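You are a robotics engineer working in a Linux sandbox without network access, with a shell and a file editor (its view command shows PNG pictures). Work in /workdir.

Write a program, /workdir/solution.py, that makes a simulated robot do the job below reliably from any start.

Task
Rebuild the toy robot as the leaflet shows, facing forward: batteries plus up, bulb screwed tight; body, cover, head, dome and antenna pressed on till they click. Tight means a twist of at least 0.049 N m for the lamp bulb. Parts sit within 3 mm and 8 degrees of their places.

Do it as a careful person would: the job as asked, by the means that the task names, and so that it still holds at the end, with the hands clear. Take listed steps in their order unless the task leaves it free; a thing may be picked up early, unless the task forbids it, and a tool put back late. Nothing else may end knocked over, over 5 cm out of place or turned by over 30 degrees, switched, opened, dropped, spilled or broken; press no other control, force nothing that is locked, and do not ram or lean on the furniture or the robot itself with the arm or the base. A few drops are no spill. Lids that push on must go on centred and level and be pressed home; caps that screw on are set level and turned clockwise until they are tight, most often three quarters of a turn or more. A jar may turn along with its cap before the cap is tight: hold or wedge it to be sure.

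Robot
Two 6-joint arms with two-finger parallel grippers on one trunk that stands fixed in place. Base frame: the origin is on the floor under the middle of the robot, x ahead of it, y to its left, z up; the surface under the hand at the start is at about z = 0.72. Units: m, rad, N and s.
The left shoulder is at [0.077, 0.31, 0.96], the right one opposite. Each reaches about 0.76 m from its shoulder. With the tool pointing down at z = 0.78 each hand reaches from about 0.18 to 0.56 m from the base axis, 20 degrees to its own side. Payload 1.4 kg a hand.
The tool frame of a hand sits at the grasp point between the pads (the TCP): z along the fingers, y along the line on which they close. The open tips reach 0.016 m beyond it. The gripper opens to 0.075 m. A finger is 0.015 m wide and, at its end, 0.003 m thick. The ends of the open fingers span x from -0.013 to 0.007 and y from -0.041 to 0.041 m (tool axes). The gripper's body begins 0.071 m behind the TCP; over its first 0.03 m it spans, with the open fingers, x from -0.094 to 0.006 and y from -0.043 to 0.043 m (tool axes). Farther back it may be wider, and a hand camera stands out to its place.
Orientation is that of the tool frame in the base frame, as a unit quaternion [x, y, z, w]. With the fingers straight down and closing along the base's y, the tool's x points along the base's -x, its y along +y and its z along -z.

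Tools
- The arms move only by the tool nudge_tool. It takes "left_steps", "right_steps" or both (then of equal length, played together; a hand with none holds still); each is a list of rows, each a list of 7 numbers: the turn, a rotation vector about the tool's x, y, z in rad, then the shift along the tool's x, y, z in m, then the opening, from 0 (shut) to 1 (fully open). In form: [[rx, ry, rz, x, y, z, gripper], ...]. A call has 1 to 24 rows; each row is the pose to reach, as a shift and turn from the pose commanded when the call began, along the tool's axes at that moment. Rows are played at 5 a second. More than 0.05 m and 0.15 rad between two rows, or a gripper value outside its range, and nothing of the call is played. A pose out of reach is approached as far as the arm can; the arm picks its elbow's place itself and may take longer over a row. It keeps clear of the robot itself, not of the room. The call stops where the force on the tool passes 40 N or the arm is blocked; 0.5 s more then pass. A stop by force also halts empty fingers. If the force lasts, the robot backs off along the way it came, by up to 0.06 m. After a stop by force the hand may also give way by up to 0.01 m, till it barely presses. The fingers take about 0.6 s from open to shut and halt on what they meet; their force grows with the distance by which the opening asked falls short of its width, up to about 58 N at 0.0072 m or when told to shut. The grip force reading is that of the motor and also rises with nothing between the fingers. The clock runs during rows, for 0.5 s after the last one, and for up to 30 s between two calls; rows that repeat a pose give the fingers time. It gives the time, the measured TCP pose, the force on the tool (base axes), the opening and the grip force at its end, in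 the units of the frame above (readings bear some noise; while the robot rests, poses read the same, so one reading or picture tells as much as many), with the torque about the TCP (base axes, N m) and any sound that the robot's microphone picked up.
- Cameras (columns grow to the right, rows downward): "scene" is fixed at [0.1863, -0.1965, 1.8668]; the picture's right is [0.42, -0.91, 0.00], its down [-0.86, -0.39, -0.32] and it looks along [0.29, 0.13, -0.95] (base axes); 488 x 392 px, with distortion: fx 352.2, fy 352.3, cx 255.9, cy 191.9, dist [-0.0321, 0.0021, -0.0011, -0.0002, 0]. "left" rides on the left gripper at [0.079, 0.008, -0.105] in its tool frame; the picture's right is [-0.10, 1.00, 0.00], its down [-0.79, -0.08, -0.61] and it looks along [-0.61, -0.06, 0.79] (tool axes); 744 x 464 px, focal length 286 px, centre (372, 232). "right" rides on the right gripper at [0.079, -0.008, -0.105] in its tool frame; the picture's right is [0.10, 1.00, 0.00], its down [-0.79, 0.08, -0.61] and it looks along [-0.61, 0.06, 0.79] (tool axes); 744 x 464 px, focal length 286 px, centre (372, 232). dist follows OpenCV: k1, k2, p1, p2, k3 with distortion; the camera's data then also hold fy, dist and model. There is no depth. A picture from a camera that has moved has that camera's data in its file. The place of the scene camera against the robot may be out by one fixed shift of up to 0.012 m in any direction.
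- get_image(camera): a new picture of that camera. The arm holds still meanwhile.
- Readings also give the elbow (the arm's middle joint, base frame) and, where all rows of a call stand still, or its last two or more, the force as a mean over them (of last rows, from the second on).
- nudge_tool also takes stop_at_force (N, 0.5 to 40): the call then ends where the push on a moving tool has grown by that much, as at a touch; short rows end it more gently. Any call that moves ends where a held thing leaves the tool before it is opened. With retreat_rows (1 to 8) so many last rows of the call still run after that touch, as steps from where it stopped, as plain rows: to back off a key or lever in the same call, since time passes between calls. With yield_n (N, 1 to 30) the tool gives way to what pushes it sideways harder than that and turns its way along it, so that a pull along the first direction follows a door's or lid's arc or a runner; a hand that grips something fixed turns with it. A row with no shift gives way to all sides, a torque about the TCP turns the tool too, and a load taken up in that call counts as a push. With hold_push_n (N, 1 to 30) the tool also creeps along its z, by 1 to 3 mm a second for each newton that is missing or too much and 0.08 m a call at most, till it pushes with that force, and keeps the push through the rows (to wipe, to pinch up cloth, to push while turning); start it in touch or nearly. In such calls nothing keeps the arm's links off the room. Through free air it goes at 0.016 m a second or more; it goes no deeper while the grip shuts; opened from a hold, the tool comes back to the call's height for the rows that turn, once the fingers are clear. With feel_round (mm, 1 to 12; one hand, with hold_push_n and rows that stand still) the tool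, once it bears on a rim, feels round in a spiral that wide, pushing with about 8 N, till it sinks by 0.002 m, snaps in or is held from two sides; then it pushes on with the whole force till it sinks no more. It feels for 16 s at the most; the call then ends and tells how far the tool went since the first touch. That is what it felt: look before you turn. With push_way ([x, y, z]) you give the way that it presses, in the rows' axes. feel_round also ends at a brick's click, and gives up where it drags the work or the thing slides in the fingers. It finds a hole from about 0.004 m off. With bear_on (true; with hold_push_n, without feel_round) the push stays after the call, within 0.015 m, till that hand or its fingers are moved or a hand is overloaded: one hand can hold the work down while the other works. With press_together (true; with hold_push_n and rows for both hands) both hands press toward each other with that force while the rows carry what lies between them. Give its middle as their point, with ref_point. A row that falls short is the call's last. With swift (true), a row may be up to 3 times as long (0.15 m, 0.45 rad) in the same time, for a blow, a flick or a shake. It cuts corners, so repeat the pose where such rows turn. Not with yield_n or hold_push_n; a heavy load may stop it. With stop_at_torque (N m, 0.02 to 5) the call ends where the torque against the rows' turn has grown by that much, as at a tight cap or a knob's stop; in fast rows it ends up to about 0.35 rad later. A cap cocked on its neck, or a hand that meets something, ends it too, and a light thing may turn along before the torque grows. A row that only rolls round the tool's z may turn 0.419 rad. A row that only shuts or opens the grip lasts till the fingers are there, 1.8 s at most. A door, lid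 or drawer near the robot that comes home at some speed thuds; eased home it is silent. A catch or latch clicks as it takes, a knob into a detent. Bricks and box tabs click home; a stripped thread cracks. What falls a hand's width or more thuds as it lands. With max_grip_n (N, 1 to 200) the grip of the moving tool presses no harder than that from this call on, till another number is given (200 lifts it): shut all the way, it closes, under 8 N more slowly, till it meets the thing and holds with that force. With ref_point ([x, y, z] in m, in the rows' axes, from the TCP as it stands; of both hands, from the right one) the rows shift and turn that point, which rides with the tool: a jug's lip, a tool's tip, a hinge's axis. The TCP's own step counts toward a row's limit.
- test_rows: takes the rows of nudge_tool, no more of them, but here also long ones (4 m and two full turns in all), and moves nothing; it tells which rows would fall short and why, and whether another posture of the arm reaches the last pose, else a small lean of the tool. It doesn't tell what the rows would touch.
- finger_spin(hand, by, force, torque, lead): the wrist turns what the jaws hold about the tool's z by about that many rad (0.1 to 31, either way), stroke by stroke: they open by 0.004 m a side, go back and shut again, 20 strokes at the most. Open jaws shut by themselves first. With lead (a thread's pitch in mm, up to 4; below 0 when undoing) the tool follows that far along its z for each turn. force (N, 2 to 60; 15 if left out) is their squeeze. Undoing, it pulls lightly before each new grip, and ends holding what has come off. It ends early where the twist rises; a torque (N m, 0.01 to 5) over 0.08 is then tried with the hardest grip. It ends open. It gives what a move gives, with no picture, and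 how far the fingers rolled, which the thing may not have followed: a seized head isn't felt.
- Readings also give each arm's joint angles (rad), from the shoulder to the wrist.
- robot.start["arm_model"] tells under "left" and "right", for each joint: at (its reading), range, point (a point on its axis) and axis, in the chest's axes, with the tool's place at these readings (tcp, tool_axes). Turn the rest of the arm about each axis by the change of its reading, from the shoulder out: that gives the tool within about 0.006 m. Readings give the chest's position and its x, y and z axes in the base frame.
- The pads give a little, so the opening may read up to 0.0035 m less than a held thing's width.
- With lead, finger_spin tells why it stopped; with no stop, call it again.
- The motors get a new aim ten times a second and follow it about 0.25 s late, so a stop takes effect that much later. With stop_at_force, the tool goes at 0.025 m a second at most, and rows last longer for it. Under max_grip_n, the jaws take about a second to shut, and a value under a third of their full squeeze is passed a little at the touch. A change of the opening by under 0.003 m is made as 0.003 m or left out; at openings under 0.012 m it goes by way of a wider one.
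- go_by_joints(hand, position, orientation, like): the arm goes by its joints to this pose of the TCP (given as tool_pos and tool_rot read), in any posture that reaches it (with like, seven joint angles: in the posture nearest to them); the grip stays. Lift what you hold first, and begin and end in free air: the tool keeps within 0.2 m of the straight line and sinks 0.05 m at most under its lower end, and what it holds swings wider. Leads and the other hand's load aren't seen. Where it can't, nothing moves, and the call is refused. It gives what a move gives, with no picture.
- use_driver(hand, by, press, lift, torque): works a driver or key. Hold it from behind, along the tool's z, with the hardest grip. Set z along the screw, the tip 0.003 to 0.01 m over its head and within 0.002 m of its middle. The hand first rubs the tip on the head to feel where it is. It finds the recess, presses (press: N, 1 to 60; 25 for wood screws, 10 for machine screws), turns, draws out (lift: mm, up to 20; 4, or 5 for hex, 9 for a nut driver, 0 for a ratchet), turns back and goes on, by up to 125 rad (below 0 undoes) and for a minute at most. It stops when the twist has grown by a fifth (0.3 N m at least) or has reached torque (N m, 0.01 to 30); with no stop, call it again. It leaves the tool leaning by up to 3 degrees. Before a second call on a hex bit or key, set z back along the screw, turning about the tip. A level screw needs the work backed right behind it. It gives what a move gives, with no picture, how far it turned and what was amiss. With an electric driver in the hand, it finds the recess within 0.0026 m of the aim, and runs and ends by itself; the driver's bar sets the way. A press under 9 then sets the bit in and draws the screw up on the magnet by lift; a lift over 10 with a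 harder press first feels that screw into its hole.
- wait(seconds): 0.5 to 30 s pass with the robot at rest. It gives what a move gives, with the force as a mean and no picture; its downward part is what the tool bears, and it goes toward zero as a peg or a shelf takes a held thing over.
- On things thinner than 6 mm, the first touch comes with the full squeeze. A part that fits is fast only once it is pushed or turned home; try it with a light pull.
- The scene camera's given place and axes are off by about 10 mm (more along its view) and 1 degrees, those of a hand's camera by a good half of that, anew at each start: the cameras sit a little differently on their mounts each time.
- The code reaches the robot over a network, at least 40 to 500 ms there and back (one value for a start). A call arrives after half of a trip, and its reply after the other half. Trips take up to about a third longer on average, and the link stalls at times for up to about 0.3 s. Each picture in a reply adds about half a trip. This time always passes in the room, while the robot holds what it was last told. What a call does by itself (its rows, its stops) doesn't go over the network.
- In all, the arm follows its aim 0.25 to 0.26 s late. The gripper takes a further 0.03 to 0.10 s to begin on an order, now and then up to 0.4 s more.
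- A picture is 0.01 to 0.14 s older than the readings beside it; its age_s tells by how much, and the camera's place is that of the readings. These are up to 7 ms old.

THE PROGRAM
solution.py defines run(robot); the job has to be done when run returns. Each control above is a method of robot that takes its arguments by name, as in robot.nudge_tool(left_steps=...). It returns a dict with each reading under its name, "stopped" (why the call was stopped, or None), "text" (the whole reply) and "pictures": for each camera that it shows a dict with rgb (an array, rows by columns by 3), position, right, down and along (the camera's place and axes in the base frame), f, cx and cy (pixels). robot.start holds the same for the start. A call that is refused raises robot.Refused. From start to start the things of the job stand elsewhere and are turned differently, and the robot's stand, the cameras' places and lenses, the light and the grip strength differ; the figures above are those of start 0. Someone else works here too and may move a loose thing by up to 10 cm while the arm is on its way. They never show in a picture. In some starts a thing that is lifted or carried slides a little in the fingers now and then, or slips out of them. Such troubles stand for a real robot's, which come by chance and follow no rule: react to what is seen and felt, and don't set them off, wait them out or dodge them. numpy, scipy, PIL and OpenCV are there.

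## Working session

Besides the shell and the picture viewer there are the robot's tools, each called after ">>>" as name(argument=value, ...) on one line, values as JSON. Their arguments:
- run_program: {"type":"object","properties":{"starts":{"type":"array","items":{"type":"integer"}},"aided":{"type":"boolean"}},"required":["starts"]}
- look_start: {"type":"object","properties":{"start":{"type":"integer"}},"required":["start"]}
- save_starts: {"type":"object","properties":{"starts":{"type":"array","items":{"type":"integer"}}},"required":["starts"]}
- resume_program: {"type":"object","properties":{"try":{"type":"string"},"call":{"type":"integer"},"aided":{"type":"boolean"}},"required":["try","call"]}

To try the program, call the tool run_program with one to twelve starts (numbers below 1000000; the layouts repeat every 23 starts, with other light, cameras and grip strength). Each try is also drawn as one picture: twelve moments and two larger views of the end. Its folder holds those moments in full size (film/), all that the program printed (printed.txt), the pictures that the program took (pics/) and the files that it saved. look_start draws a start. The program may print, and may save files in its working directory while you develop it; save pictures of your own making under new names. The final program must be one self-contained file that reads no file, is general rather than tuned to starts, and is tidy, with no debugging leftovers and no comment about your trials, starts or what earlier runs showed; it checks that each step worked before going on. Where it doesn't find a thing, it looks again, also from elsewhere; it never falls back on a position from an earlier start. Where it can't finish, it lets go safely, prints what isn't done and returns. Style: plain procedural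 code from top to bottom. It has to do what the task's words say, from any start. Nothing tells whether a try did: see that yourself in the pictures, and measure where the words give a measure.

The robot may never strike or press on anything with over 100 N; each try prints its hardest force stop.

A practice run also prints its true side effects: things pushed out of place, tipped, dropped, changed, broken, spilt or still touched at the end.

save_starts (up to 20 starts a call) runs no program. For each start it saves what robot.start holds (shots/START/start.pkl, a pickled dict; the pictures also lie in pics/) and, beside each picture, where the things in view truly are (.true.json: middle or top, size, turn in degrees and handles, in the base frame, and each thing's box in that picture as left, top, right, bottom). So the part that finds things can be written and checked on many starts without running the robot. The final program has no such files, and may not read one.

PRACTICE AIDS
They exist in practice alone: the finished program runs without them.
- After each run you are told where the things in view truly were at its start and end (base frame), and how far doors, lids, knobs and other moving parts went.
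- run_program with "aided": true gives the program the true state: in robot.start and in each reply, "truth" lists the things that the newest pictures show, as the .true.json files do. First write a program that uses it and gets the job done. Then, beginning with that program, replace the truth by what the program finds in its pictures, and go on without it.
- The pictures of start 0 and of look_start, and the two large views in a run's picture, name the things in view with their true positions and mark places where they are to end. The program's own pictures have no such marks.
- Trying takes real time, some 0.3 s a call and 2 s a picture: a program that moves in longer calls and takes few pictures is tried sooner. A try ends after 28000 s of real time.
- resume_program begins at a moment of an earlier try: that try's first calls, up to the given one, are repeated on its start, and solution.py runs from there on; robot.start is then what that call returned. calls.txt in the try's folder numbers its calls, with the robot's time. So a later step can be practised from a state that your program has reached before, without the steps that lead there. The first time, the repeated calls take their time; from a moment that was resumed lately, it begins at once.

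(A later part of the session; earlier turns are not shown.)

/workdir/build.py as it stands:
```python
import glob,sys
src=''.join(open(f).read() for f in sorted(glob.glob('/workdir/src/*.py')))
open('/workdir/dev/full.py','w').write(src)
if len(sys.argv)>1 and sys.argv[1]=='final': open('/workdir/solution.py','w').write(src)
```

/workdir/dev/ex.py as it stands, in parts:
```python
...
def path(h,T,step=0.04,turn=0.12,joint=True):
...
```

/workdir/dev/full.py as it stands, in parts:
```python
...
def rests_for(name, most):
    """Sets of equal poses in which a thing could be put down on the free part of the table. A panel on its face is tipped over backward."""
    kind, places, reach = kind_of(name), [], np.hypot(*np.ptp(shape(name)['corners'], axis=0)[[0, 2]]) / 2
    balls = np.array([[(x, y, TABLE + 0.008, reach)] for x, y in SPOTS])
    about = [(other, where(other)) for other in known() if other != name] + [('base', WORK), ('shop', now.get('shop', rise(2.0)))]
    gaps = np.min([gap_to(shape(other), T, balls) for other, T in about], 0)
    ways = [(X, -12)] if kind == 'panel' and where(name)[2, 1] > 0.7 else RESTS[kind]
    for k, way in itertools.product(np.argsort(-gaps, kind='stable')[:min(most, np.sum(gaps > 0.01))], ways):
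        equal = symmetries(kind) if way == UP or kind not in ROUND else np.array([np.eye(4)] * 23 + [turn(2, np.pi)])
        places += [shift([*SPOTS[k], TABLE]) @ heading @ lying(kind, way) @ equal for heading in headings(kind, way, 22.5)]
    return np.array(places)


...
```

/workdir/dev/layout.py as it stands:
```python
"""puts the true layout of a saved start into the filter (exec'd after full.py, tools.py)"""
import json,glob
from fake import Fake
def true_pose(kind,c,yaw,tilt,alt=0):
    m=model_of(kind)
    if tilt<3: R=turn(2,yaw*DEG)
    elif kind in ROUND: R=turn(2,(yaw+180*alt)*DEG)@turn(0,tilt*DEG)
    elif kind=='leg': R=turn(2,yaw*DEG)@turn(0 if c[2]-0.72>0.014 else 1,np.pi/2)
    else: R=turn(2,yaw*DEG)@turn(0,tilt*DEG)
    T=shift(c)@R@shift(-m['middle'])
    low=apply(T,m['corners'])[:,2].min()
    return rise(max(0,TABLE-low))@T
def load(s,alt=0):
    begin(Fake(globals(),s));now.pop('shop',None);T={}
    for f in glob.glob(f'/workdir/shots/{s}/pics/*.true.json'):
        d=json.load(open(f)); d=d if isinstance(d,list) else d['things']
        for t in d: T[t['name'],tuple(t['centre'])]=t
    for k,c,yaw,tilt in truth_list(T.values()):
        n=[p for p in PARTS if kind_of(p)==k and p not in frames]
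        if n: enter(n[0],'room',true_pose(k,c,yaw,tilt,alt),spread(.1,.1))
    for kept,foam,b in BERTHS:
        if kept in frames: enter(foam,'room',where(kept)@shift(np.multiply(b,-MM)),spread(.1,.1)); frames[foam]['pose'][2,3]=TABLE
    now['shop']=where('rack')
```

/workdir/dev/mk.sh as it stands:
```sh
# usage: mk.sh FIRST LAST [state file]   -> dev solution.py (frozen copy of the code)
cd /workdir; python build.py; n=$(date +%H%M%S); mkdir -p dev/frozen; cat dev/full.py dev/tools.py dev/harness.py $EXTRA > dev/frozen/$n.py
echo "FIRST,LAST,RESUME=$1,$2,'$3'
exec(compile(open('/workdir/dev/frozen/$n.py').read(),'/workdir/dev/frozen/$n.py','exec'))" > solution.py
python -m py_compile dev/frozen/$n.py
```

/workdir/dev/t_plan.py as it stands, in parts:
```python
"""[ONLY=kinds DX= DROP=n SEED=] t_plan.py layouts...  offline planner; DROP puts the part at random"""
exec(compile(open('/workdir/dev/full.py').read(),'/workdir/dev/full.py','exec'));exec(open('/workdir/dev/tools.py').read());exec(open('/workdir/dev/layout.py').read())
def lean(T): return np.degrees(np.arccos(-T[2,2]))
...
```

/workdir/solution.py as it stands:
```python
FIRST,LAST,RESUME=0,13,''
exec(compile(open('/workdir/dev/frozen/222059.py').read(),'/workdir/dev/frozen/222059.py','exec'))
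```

```bash
cd /workdir; export OMP_NUM_THREADS=1 OPENBLAS_NUM_THREADS=1; python - <<'E'
import sys
sys.path.insert(0,'/workdir/dev'); from ed import *
sub('h',"ways = [(X, -12)] if kind == 'panel'","ways = [(X, 90), (X, -12)] if kind == 'panel'")
E
python build.py; cat dev/t_plan.py | head -70; (time ONLY=panel ERR=1 SEED=3 DROP=8 timeout 500 python dev/t_plan.py 20) 2>&1 | cut -c1-220 | tail -20
```

```text
"""[ONLY=kinds DX= DROP=n SEED=] t_plan.py layouts...  offline planner; DROP puts the part at random"""
exec(compile(open('/workdir/dev/full.py').read(),'/workdir/dev/full.py','exec'));exec(open('/workdir/dev/tools.py').read());exec(open('/workdir/dev/layout.py').read())
def lean(T): return np.degrees(np.arccos(-T[2,2]))
ERR=int(os.environ.get('ERR',0));only=os.environ.get('ONLY');DROP=int(os.environ.get('DROP',0));ch=np.random.default_rng(int(os.environ.get('SEED',0)))
def solve(n,step):
    o='';p=plan(n,step)
    for k in range(9):
        if p: break
        w=way_out(n,step)
        if not w: break
        if w[1]:
            s=w[1];m=middle_of(w[0]);frames[w[0]].setdefault('origin',m)
            d=untwist(shift(-m)@s['move']@shift(m))
            if ERR: d=d*np.r_[[ch.uniform(.6,1.2)]*3,[ch.uniform(.75,1.1)]*3]+[0,0,ch.normal(0,3)*DEG,*ch.normal(0,.002,2),0]
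            for x in carried(w[0]): frames[x]['pose']=shift(m)@twist(d)@shift(-m)@where(x)
            if w[0]==n and not is_sunk(n):
                c=apply(where(n),shape(n)['corners']);g=ground_under(placed(where(n),thing_balls(n))[:,:3])
                if g.max()<TABLE+.001 and n=='body': frames[n]['pose']=shift([*middle_of(n)[:2],TABLE])@turn(2,np.arctan2(where(n)[1,0],where(n)[0,0]))@lying('body',(X,90))
            o+=f"{'PULL' if s['width']>0 else 'PUSH'} {w[0]} {np.round(s['way'][:2],1)} c{s['cost']:.1f} "
        else:
            p=plan(w[0],None);o+=f"PARK {w[0]} "
            if p: frames[w[0]]['pose']=p['target']
        p=plan(n,step)
    if not p: return o+'NONE'
    o+=f"{p['cost']:.1f}"
    for k in range(6):
        o+=f" {p['hand'][0]}{p['width']*1e3:.0f}:{lean(where(n)@p['turn']@p['grip']):.0f}>{lean(p['target']@p['grip']):.0f}"
        if p['last']: break
        frames[n]['pose']=p['target'];p=plan(n,step)
        if not p: return o+' LOST'
    return o
def drop(n):
    kind=kind_of(n)
    while True:
        way=WAYS[kind][ch.integers(len(WAYS[kind]))]
        if (way==UP and kind in('panel','arm','bulb')) or (kind=='arm' and way==(Y,90)): continue
        x,y=ch.uniform(.27,.6),ch.uniform(-.42,.26);yaw=ch.uniform(0,360)
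        T=shift([x,y,0])@turn(2,yaw*DEG)@lying(kind,way);g=ground_under(apply(T,shape(n)['corners']))
        if np.ptp(g): continue
        T=rise(g[0])@T
        if min(gap_to(shape(o),where(o),placed(rise(.002)@T,thing_balls(n))) for o in known() if o!=n)>0.001: frames[n]['pose']=T;return f'{way} {x:.3f} {y:.3f} {yaw:.0f} z{g[0]:.3f}'
if __name__=='__main__':
  for s in map(int,sys.argv[1:]):
    load(s);D=shift([float(os.environ.get('DX',0)),0,0]) if not ERR else shift([ch.uniform(-.022,.022),ch.uniform(-.012,.012),0]);[frames[n].update(pose=D@where(n)) for n in known()];now['shop']=D@now['shop'];[errors.update({h+' offset':ERR*ch.normal(0,[.7,.7,.7,2.5,2.5,2.5])*DEG}) for h in SIDE];t0=time.process_time();out=[];done=set()
    for step in STEPS:
        if step in HEADINGS:
            m=shift(middle_of('base'));M=m@turn(2,askew(HEADINGS[step]))@inv(m)
            for x in done: frames[x]['pose']=M@where(x)
        names=sorted([n for n in known() if kind_of(n)==step[0] and n not in done],key=lambda n:middle_of(n)[0])
        if not names: n=[p for p in PARTS if kind_of(p)==step[0] and p not in frames][0];enter(n,'room',np.eye(4),spread(1,1));out.append('-')
        else:
            n=names[0]
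            if not only or step[0] in only:
                for k in range(DROP):
                    b=beliefs();d=drop(n);print(s,n,d,'|',solve(n,step),flush=True);go_back_to(*b);[frames[x].pop('origin',0) for x in known()]
                if not DROP: out.append(f'{step[0][:4]} {solve(n,step)}')
        done.add(n);frames[n]['step']=step;frames[n]['pose']=where(step[1])@seat_of(step)
    print(s,np.round(D[:2,3]*1e3),np.round(np.degrees([errors[h+' offset'][3] for h in SIDE])),'cpu%.0f'%(time.process_time()-t0),' | '.join(out),flush=True)
20 panel (0, 90) 0.367 -0.419 350 z0.720 | 16.6 r50:0>0 r50:45>57 r4:12>0
20 panel (0, -90) 0.368 -0.206 321 z0.720 | 14.0 r50:0>0 r50:45>45
20 panel (0, 90) 0.368 0.084 260 z0.720 | 16.6 l50:0>0 l50:45>57 l4:12>0
20 panel (0, 90) 0.550 -0.152 173 z0.720 | 17.0 r50:15>15 r50:45>57 r4:12>0
20 panel (0, 90) 0.329 0.088 271 z0.720 | 16.6 l50:0>0 l50:45>57 l4:12>0
20 panel (0, 90) 0.530 0.117 19 z0.736 | 17.0 l50:15>15 r50:45>57 r4:12>0
20 panel (0, -90) 0.392 -0.362 70 z0.720 | 6.6 r50:45>45
20 panel (0, -90) 0.525 -0.152 7 z0.720 | 14.0 r50:0>0 r50:45>45
20 [-18.  -6.] [-1. -1.] cpu38 -

real	0m38.325s
user	0m37.799s
sys	0m0.516s
```

```bash
cd /workdir; cat src/f_motion.py; cat dev/harness.py
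```

```text
# ---------------------------------------------------------------- Moving soft arms

STIFFNESS = np.array([80, 80, 80, 10, 10, 10.0])                # N m / rad
FRICTION = np.array([5.5, 7, 4.5, 9, 9.5, 9]) * 1e-3            # how far an unloaded joint trails its aim as it slides
JUMP = np.array([1.2, 3, 3, 1.8, 1.8, 2]) * 1e-3                # how far off a short slide may end
CREEPING = np.array([0.055, 0.01, 0.025, 0.05, 0.035, 0.05])    # the share of a smaller lead that a joint makes up in a second
WEIGHTS = dict(base=5, body=1.4, cover=0.6, head=0.6, leg=0.45, battery=0.23, arm=0.25)  # N
SLIDES = np.array(list(itertools.product((False, True), repeat=6)))
ROW_TIME = 0.2


def leads(hand, q):
    """How far the aim must lead each joint to bear the weights, and how much farther to make it slide."""
    load = [(WEIGHTS.get(kind_of(name), 0.1), 6, apply(frames[name]['pose'], shape(name)['middle'])) for name in riding(hand)]
    own, load = own_weight(q), own_weight(q, load)
    return arms[hand]['bias'] - (0.04 * own + load) / STIFFNESS, FRICTION + np.abs(own + load) * [0, 0.14, 0.14, 0.07, 0.07, 0] / STIFFNESS


def at_rest(hand):
    """The aim that leaves the joints unstrained where they stand."""
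    return arms[hand]['q'] + leads(hand, arms[hand]['q'])[0]


def rows_for(hand, aims):
    steps = inv(forward(hand, arms[hand]['aim'])) @ forward(hand, np.array(aims))
    return [untwist(step).tolist() + [float(np.clip(arms[hand]['opening'] / (75 * MM), 0, 1))] for step in steps]


def play(hand, aims, opening=None, **options):
    """Plays joint aims as rows. After a stop the arm is eased where it stands."""
    arm = arms[hand]
    arm['opening'] = arm['opening'] if opening is None else min(opening, 75 * MM)
    aims, rows = np.clip(aims, LOWEST - [0, 0, 0.1, 0, 0, 0], HIGHEST), []
    for a, b in zip([arm['aim'], *aims], aims):
        step = inv(forward(hand, a)) @ forward(hand, b)
        rows += list(np.linspace(a, b, int(max(np.linalg.norm(step[:3, 3]) / 0.044, angle_of(step) / 0.135)) + 2)[1:])
    for first in range(0, len(rows), 24):
        reply = now['robot'].nudge_tool(**{hand + '_steps': rows_for(hand, rows[first:first + 24])}, **options)
        take_in(reply)
        arm['aim'] = rows[:first + 24][-1]
        if reply['stopped'] or 'out of reach' in reply['text']:
            ease(hand)
            raise RuntimeError(f'the {hand} arm was stopped ({reply["stopped"] or "out of reach"})')


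def ease(hand):
    """Sets the arm's aim to where it stands."""
    arms[hand]['aim'] = np.clip(at_rest(hand), LOWEST - [0, 0, 0.1, 0, 0, 0], HIGHEST)
    T = forward(hand, arms[hand]['aim'])
    try:
        take_in(now['robot'].go_by_joints(hand=hand, position=T[:3, 3].tolist(), orientation=Rotation.from_matrix(T[:3, :3]).as_quat().tolist(),
                                          like=list(now['reply'][hand + '_joint angles'])))
    except now['robot'].Refused:
        print(f'The {hand} arm could not be eased.')


def follow(hand, way, opening=None, **options):
    """Leads the joints along a way by as much as they trail, and leaves them unstrained at its end."""
    arm, (bearing, friction) = arms[hand], leads(hand, way)
    steps, sense = np.diff([arm['q'], *way], axis=0), [np.zeros(6)]
    for step in steps:
        sense.append(np.clip(sense[-1] + step / 0.003, -1, 1))
    aims = way + bearing + friction * sense[1:]
    play(hand, [*aims, aims[-1], aims[-1], way[-1] + bearing[-1]], opening, **options)
    return np.abs(steps[-5:].sum(0)) > 0.02


def glide(hand, T, pace=0.008, opening=None, **options):
    """Moves the tool in a straight line, by so much a row."""
    start = where(hand)
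    change = untwist(inv(start) @ T)
    count = int(max(np.linalg.norm(change[3:]), 0.1 * np.linalg.norm(change[:3])) / pace) + 2
    way = joints_for(hand, np.array([start @ twist(change * (k + 1) / count) for k in range(count)]))
    if leeway(way).min() < -0.02:
        raise RuntimeError(f'a pose is out of the {hand} arm\'s reach')
    follow(hand, way, opening, **options)


def passable(hand, way, then):
    """Asks the robot whether an arm could go this way, and then the other arm that, without meeting each other or its body."""
    way, other = way[np.linspace(len(way) - 1, 0, min(len(way), 20)).astype(int)[::-1]], OTHER[hand]
    rows = {hand + '_steps': rows_for(hand, [*way] + [way[-1]] * len(then)), other + '_steps': rows_for(other, [arms[other]['aim']] * len(way) + [*then])}
    return 'would meet' not in now['robot'].test_rows(**rows)['text']


def go(hand, goal, opening=None, beside=None):
    """Takes the arm to these joint angles by a clear way, slowly where that is narrow.

    The other arm makes room if it must, unless it is to stay and to go on through the joint angles given as beside.
    """
    arm, other = arms[hand], OTHER[hand]
    if opening is not None and abs(opening - arm['opening']) > 2 * MM and not riding(hand):
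        set_jaws(hand, opening)
    found = find_way(hand, goal, 0.018) or find_way(hand, goal, 0.011)
    if found is None or not passable(hand, found[0], beside or []):
        if beside is None and travel_of(arms[other]['q'], home(other)) > 0.03:
            go(other, home(other), beside=[])
            return go(hand, goal, beside=[])
        raise RuntimeError(f'the {hand} arm has no clear way')
    way = np.vstack([arm['q'], found[0]])
    pace = np.minimum(np.clip(1.4 * found[1], 0.01, 0.04), 0.007 + 0.7 * travel_of(way[1:], goal))
    rows = np.r_[0, np.cumsum(travel_of(way[1:], way[:-1]) / pace)]
    times = np.linspace(0, rows[-1], int(rows[-1]) + 2)[1:]
    slid = follow(hand, np.array([np.interp(times, rows, joint) for joint in way.T]).T)
    if np.abs(arm['q'] - goal).max() > 0.06:
        ease(hand)
        raise RuntimeError(f'the {hand} arm fell short')
    arm.update(bias=arm['bias'] + 0.08 * slid * np.clip(goal - arm['q'], -0.008, 0.008), drag=np.zeros((2, 6)),
               trail=[*arm['trail'][-8:], *way[::len(way) // 8 + 1]])


def home(hand):
    return backward(hand, shift([0.29, 0.4 * SIDE[hand], 0.97]) @ DOWN)


def claim(hand, *tools):
    """Notes where a hand is about to work, and sends the other arm home if that stands close to there."""
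    q, other = joints_for(hand, np.array(tools)), OTHER[hand]
    now.update(trying=[(hand, q[0])], worker=hand)
    if gap_to_arm(other, arms[other]['q'], all_balls(hand, q)).min() < 0.028:
        go(other, home(other), beside=[])


def set_jaws(hand, opening, **options):
    play(hand, [arms[hand]['aim']], opening, **options)


def relax(hand):
    """Takes the strain off the joints where they stand. After a click it bears down a little, so as not to pull the catch open."""
    give = point_rates(hand, TIPS)[5] / STIFFNESS
    play(hand, np.linspace(arms[hand]['aim'], at_rest(hand) - 3.0 * give * now['clicked'], 9 if now['clicked'] else 4)[1:])


def point_rates(hand, point):
    """How each joint turns the tool and shifts one of its points, in the room's axes."""
    q = arms[hand]['q']
    return adjoint(inv(pose(where(hand)[:3, :3].T, point))) @ jacobian(hand, q + joint_error(hand, q))


def miss_of(hand, T, point):
    """The turn and the shift of one of the tool's points that are still to be made, in the room's axes."""
    tool = where(hand)
    return np.r_[untwist(T @ inv(tool))[:3], apply(T, point) - apply(tool, point)]


def inch(hand, miss, rates):
    """Makes up a small miss by sliding as few joints as will do; the others creep, with leads too small to make them jump."""
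    arm, (bearing, friction) = arms[hand], leads(hand, arms[hand]['q'])
    counts = np.where(SLIDES.any(1), 7, 18)
    reach = np.where(SLIDES, 0.03, 0.6 * friction * CREEPING * ROW_TIME * counts[:, None])
    scaled = rates * reach[:, None]
    pulls = np.linalg.inv(np.eye(6) + scaled @ np.swapaxes(scaled, 1, 2)) @ miss
    best = np.argmin(pulls @ miss + SLIDES @ np.sum((rates * JUMP) ** 2, 0))
    step, slides, count, start = reach[best] * (pulls[best] @ scaled[best]), SLIDES[best], counts[best], arm['q']
    way, share = ((step > 0).astype(int), np.arange(6)), CREEPING * ROW_TIME * count
    trail = friction + arm['drag'][way]
    lead = np.where(slides, trail, np.minimum(1.5 * np.abs(step) / share, 0.6 * trail)) * np.sign(step)
    step = np.where(slides, step, lead * share)
    aims = start + bearing + lead + np.outer(np.minimum(np.arange(count) / (count - 4), 1), step)
    play(hand, [*aims, start + bearing + step])
    slid = slides | ((arm['q'] - start - step) * np.sign(step) > 0.002)
    arm['drag'][way] = np.where(slid, np.clip((aims[-1] - bearing - arm['q']) * np.sign(step) - friction, -0.005, 0.008), arm['drag'][way])


def bring(hand, T, point, degrees, millimetres, tries=5):
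    """Brings the tool and one of its points this near to a pose."""
    weight = 1 / np.sqrt(np.diag(spread(degrees, millimetres)))
    if np.linalg.norm(miss_of(hand, T, point)[3:]) > 0.007:
        glide(hand, T, 0.005)
    for _ in range(tries):
        if np.linalg.norm(weight * miss_of(hand, T, point)) > 1:
            inch(hand, weight * miss_of(hand, T, point), weight[:, None] * point_rates(hand, point))


def dip(hand, point, depth):
    """Lowers or raises a point of the tool by the shoulder alone. The other joints stick, so it keeps its line."""
    only, step = np.eye(6)[1], -depth / point_rates(hand, point)[5, 1]
    lead = at_rest(hand) + only * np.sign(step) * (leads(hand, arms[hand]['q'])[1] + arms[hand]['drag'][int(step > 0)])
    play(hand, [lead + only * step * share for share in (0, 0.25, 0.5, 0.75, 1, 1, 1)] + [at_rest(hand) + only * step])


def press(hand, point, force, sway=0.0):
    """Bears straight down with a point of the tool, each joint leading by as much as it will give, and may sway round (both in N)."""
    give, friction = point_rates(hand, point)[3:] / STIFFNESS, leads(hand, arms[hand]['q'])[1]
    aim = at_rest(hand) - force * give[2] - friction * np.tanh(force * give[2] / 0.015)
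    sides = sway * np.array([(np.cos(a), np.sin(a)) for a in np.arange(12) * np.pi / 5]) @ give[:2]
    circle = aim + sides + FRICTION * np.tanh(sides / 0.004) if sway else []
    play(hand, [*np.linspace(arms[hand]['aim'], aim, 5)[1:], *circle, aim, aim])


def push_along(hand, goal, way):
    """Pushes with the fingertips along a way to a pose, a little harder each time that they stick."""
    force, before = 0.5, np.inf
    for _ in range(22):
        left = miss_of(hand, goal, TIPS_END)[3:] @ way
        if left < 3 * MM:
            break
        force, before = min(force + (before - left < 3.5 * MM), 12), left
        q = joints_for(hand, shift(-way * max(left - 8 * MM, 0)) @ goal)
        (bearing, friction), lead = leads(hand, q), force * way @ point_rates(hand, TIPS_END)[3:] / STIFFNESS
        aim = q + bearing + lead + friction * np.tanh((q - arms[hand]['q'] + lead) / 0.006)
        play(hand, [*np.linspace(arms[hand]['aim'], aim, 4)[1:], aim])
    relax(hand)
"""dev harness: logging, checkpoints, overlays.  exec'd after full.py and tools.py.  FIRST/LAST step, RESUME=(folder, step) set before."""
import traceback,builtins,resource
LOG=open('log.txt','w',buffering=1);REC=[];CALLS=[0];TRUTH={};LASTPIC={};DEPTH=[0]
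def log(*a): builtins.print(f"[{CALLS[0]} {now['reply'].get('t',0):.0f}s]"+' '*DEPTH[0],*a,file=LOG)
TROUBLES=[]
def print(*a): log('PRINT',*a);TROUBLES.append(1)
def fm(v): return '['+' '.join('%.1f'%x for x in np.r_[np.array(v[:3])/DEG,np.array(v[3:])/MM])+']'
def lean(T): return np.degrees(np.arccos(np.clip(-T[2,2],-1,1)))
class Proxy:
    def __init__(s,robot): s.robot=robot;s.Refused=robot.Refused;s.start=robot.start
    def __getattr__(s,n):
        def f(**k):
            before={h:(arms[h]['aim'].copy(),arms[h]['q'].copy(),arms[h]['bias'].copy()) for h in arms}
            try: r=getattr(s.robot,n)(**k)
            except s.Refused as e: log('REFUSED',n,e);raise
            CALLS[0]+=1
            if n=='get_image':
                LASTPIC[k['camera']]=r['pictures'][k['camera']]['rgb']
                TRUTH['now']=truth_list(r.get('truth'))
            REC.append((CALLS[0],n,k,{a:b for a,b in r.items() if a not in('pictures','text')},before,WHO[-1]))
            keys=('t:','left_','right_','chest','left joints','right joints')
            extra=[l for l in r['text'].split('\n') if l.strip() and not l.startswith(keys)]
            if extra and n!='get_image': log('TEXT',n,' / '.join(extra)[:400])
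            return r
        return f
WHO=['']
def wrap(fname,after=None,before=None):
    f=globals()[fname]
    def g(*a,**k):
        if before: log(fname,before(*a,**k))
        WHO.append(fname);DEPTH[0]+=bool(before)
        try: r=f(*a,**k)
        finally: WHO.pop();DEPTH[0]-=bool(before)
        if after: log(fname+':',after(r,*a,**k))
        return r
    globals()[fname]=g
def vs_truth(n):
    c=[t for t in TRUTH.get('now',[]) if t[0]==kind_of(n)]
    if not c or n not in frames: return ''
    t=min(c,key=lambda t:np.linalg.norm(t[1]-middle_of(n)));y,tl=yaw_tilt(where(n))
    return f"est {np.round(middle_of(n)*1e3).astype(int).tolist()} y{y:.0f} t{tl:.0f} true {np.round(t[1]*1e3).astype(int).tolist()} y{t[2]:.0f} t{t[3]:.0f}"
_take_view=take_view;LASTVIEW={}
def take_view(h):
    v=_take_view(h);LASTVIEW[h]=dict(f=v['f'],centre=v['centre'],size=v['size'],call=CALLS[0]);v['scores']={};return v
SNAP={}
def snap(r,h,names=None):
    SNAP[LASTVIEW[h]['call']]=(h,LASTVIEW[h],{n:where(n) for n in known()+['left','right','left camera','right camera']},{x:arms[x]['width'] for x in SIDE},r)
    return f"{h[0]} "+' '.join(f'{n}={v:.2f}' for n,v in r.items() if v)
wrap('look',snap)
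_sight=sight
def sight(v,h,n):
    r=_sight(v,h,n);v['scores'][n]=r or 0;return r
_sight_part=sight_part
def sight_part(n,views,*a):
    r=_sight_part(n,views,*a)
    log('look:',' | '.join(snap(v['scores'],h) for h,v in views.items()));return r
_try_poses=try_poses
def try_poses(n,views,poses):
    T=frames[n]['pose'];_try_poses(n,views,poses);c=shift(shape(n)['middle'])
    if frames[n]['pose'] is not T: log('try_poses',n,len(poses),'moved',fm(untwist(inv(T@c)@frames[n]['pose']@c)))
wrap('adopt',lambda r,v,h,n,f,*a:f"{n} q{quality(f):.2f} rivals {len(frames[n]['rivals'])} {vs_truth(n)}")
wrap('inspect',lambda r,n:f"{n} {r} doubt {doubt_of(n)*1e3:.1f} rivals {len(frames[n].get('rivals') or [])} {vs_truth(n)}",lambda n:n)
wrap('plan',lambda r,n,*a:r and f"{n} cost {r['cost']:.1f} {r['hand']} w{r['width']*1e3:.0f} lean {lean(where(n)@r['turn']@r['grip']):.0f}>{lean(r['target']@r['grip']):.0f} last {r['last']} to {np.round(r['target'][:3,3],3)} pad {np.round(r['grip'][:3,3]*1e3)}")
wrap('take_hold',lambda r,n,h,g,w:f"width {arms[h]['width']*1e3:.1f}/{w*1e3:.1f} force {now['reply'][h+'_finger_force']} off {fm(untwist(frames[n]['pose']@g))}",lambda n,*a:n)
_check_hold=check_hold
def check_hold(n):
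    T=frames[n]['pose'];r=_check_hold(n);log('check_hold',n,'%.2f'%r,'moved',fm(untwist(shift(-TIPS)@frames[n]['pose']@inv(T)@shift(TIPS))),'w%.1f'%(arms[frames[n]['on']]['width']*1e3),vs_truth(n));return r
wrap('glide',lambda r,h,T,*a,**k:fm(miss_of(h,T,TIPS))+f" F{now['reply'][h+'_ft_force']}")
_bring=bring
def bring(h,T,p,*a):
    m=miss_of(h,T,p);n=CALLS[0];WHO.append('bring');DEPTH[0]+=1
    try: _bring(h,T,p,*a)
    finally: WHO.pop();DEPTH[0]-=1
    if CALLS[0]>n: log('bring',CALLS[0]-n,fm(m),'>',fm(miss_of(h,T,p)))
wrap('inch')
wrap('go');wrap('aim_camera',lambda r,h,p,*a,**k:f"{h} dist {np.linalg.norm(where(h+' camera')[:3,3]-p.mean(0)):.3f} tilt {np.degrees(np.arccos(unit(where(h+' camera')[:3,3]-p.mean(0))[2])):.0f}")
wrap('look_at_toy',lambda r,n,s,*a:f"off {fm(off_seat(n,s))} s{r:.2f} doubt {doubt_of(n,s[1])*1e3:.2f}")
wrap('dip',lambda r,h,p,d:f"{d*1e3:.1f} z {apply(where(h),p)[2]*1e3:.1f} F{now['reply'][h+'_ft_force']}")
wrap('press',lambda r,h,p,f,*a:f"{f} at {np.round(apply(where(h),p)*1e3,1)} lean {lean(where(h)):.1f} F{now['reply'][h+'_ft_force']}")
wrap('turn_toy',lambda r,a:vs_truth('base'),lambda a:round(a/DEG))
wrap('twist_bulb',lambda r,h,n,a:f"{r} T{now['reply'][h+'_wrist_torque']} grip {now['reply'][h+'_finger_force']} {vs_truth(n)}")
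for _n in ('put_down','put_in','let_go','put_back'): wrap(_n,lambda r,n,*a:vs_truth(n),lambda n,*a:n)
for _n in ('survey','recover','review','press_on_top','press_by_grip','stand_clear'): wrap(_n,None,lambda *a:'')
for _n in ('lead_in','lower_in','screw_tight','finish','make_way','locate'): wrap(_n,lambda r,*a:r,lambda *a:'')
wrap('way_out',lambda r,n,s:r and f"{n} -> {r[0]} "+(f"{r[1]['hand']} w{r[1]['width']*1e3:.0f} way {np.round(r[1]['way'],2)} travel {r[1]['travel']*1e3:.0f} cost {r[1]['cost']:.1f}" if r[1] else 'aside'))
wrap('shove',lambda r,n,**a:vs_truth(n),lambda n,**a:n+' '+vs_truth(n))
wrap('push_along',lambda r,h,g,w:fm(miss_of(h,g,TIPS_END))+f" F{now['reply'][h+'_ft_force']}")
def save(tag):
    pickle.dump((CALLS[0],{k:v for k,v in now.items() if k not in('robot','reply')},arms,frames,errors),open(f'state_{tag}.pkl','wb'))
def restore(robot,path):
    CALLS[0],n,a,f,e=pickle.load(open(path,'rb'));now.clear();now.update(n,robot=robot,reply=robot.start);arms.update(a);frames.clear();frames.update(f);errors.update(e)
    for k in dict(trying=[],failed=[]): now.setdefault(k,[])
    for fr in frames.values():
        for k,v in dict(fumbles=0,resting=False,rivals=[],home='step' in fr).items(): fr.setdefault(k,v)
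    for h in SIDE: arms[h].setdefault('drag',np.zeros((2,6)));arms[h].setdefault('trail',[]);now['clicked']=False;now.setdefault('worker','left')
class Enough(Exception): pass
_do_step=do_step;SUMMARY=[]
def do_step(step,*a):
    i=STEPS.index(step)
    if i<FIRST: return True
    if i>LAST: raise Enough
    save(i);log('======== STEP',i,step);c=CALLS[0];t=now['reply']['t'] if 't' in now['reply'] else 0
    r=_do_step(step,*a);SUMMARY.append(f"{step[0][:3]}{'' if r else '!'}{CALLS[0]-c}{'*'*len(TROUBLES)}");TROUBLES.clear();save(i+1)
    return r
_run=run
def run(robot):
    global begin,calibrate_camera,survey
    try:
        if RESUME:
            keep=survey
            def once(): globals()['survey']=keep
            begin=lambda r:restore(r,RESUME.replace('*',os.getcwd().split('start')[-1]));calibrate_camera=lambda h:None;survey=once
        _run(Proxy(robot))
    except Enough: pass
    except Exception: log(traceback.format_exc());builtins.print(traceback.format_exc()[-300:])
    finally:
        pickle.dump((REC,SNAP),open('rec.pkl','wb'))
        builtins.print(*SUMMARY,'cpu%.0f'%time.process_time(),'mem%d'%(resource.getrusage(0).ru_maxrss/1e3))
```

```bash
cd /workdir; export OMP_NUM_THREADS=1 OPENBLAS_NUM_THREADS=1; (ERR=1 SEED=11 timeout 560 python dev/t_plan.py 0 1 2 3 4 5 6 7 8 9 10 11 > tmp/pa.txt 2>&1 &) ; ERR=1 SEED=12 timeout 560 python dev/t_plan.py 12 13 14 15 16 17 18 19 20 21 22 > tmp/pb.txt 2>&1; sleep 15; wc -l tmp/pa.txt tmp/pb.txt; grep -h -o -E "^[0-9]+ \[[^]]*\] \[[^]]*\] cpu[0-9]+|[a-z]+ [^|]*(NONE|LOST|PUSH|PULL|PARK)[^|]*" tmp/pa.txt tmp/pb.txt | cut -c1-200
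```

```text
  12 tmp/pa.txt
  11 tmp/pb.txt
  23 total
0 [-16.  -0.] [-1. -0.] cpu28
body PUSH tray [0. 1.] c0.1 5.8 l70:54>38 r53:45>45 
1 [ 2. 12.] [-5.  2.] cpu51
2 [17. -2.] [-1. -2.] cpu35
3 [-21.  -8.] [ 2. -4.] cpu25
4 [15. -1.] [ 1. -0.] cpu20
5 [-0.  8.] [-3. -1.] cpu36
6 [-11.   8.] [ 4. -2.] cpu20
7 [ 11. -11.] [-0. -1.] cpu43
ante PUSH rack [1. 0.] c0.0 4.7 r12:38>52
8 [ 6. -4.] [ 2. -1.] cpu52
body PUSH body [-0.1 -1. ] c0.0 5.4 l70:52>38 l53:45>45 
bulb PULL rack [-1. -0.] c0.0 8.5 r15:30>30 l15:8>83 
9 [-10.   7.] [3. 5.] cpu29
10 [13. -2.] [0. 2.] cpu23
11 [18.  6.] [ 1. -2.] cpu33
12 [-11.  11.] [-3.  1.] cpu36
bulb PUSH rack [1. 0.] c0.0 3.8 r15:8>83 
13 [-14.   4.] [-2.  2.] cpu35
14 [-13.  -9.] [0. 1.] cpu46
bulb PUSH rack [1. 0.] c0.0 4.9 r15:15>75 
15 [-12.  11.] [ 3. -2.] cpu36
bulb PUSH rack [1. 0.] c0.0 3.8 r15:8>83 
16 [12.  9.] [2. 1.] cpu49
leg PUSH leg 1 [-0.5 -0.8] c0.3 4.6 l26:45>45 l30:0>0 
17 [-14.  11.] [-4. -2.] cpu29
leg PARK body 1.9 l30:38>52 
18 [-15.  -7.] [-1.  3.] cpu20
19 [11. -7.] [-4. -0.] cpu21
20 [16.  0.] [2. 2.] cpu21
body PUSH body [ 0.4 -0.9] c0.1 2.2 r53:76>15 
21 [-4.  9.] [-1. -3.] cpu70
ante PULL rack [-1. -0.] c0.1 PUSH antenna [-0. -1.] c0.4 PUSH antenna [ 0. -1.] c0.1 9.7 r12:23>23 l12:45>45
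22 [-1. -0.] [1. 2.] cpu23
```

```bash
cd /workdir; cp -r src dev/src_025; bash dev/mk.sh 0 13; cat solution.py
```

```text
FIRST,LAST,RESUME=0,13,''
exec(compile(open('/workdir/dev/frozen/233449.py').read(),'/workdir/dev/frozen/233449.py','exec'))
```

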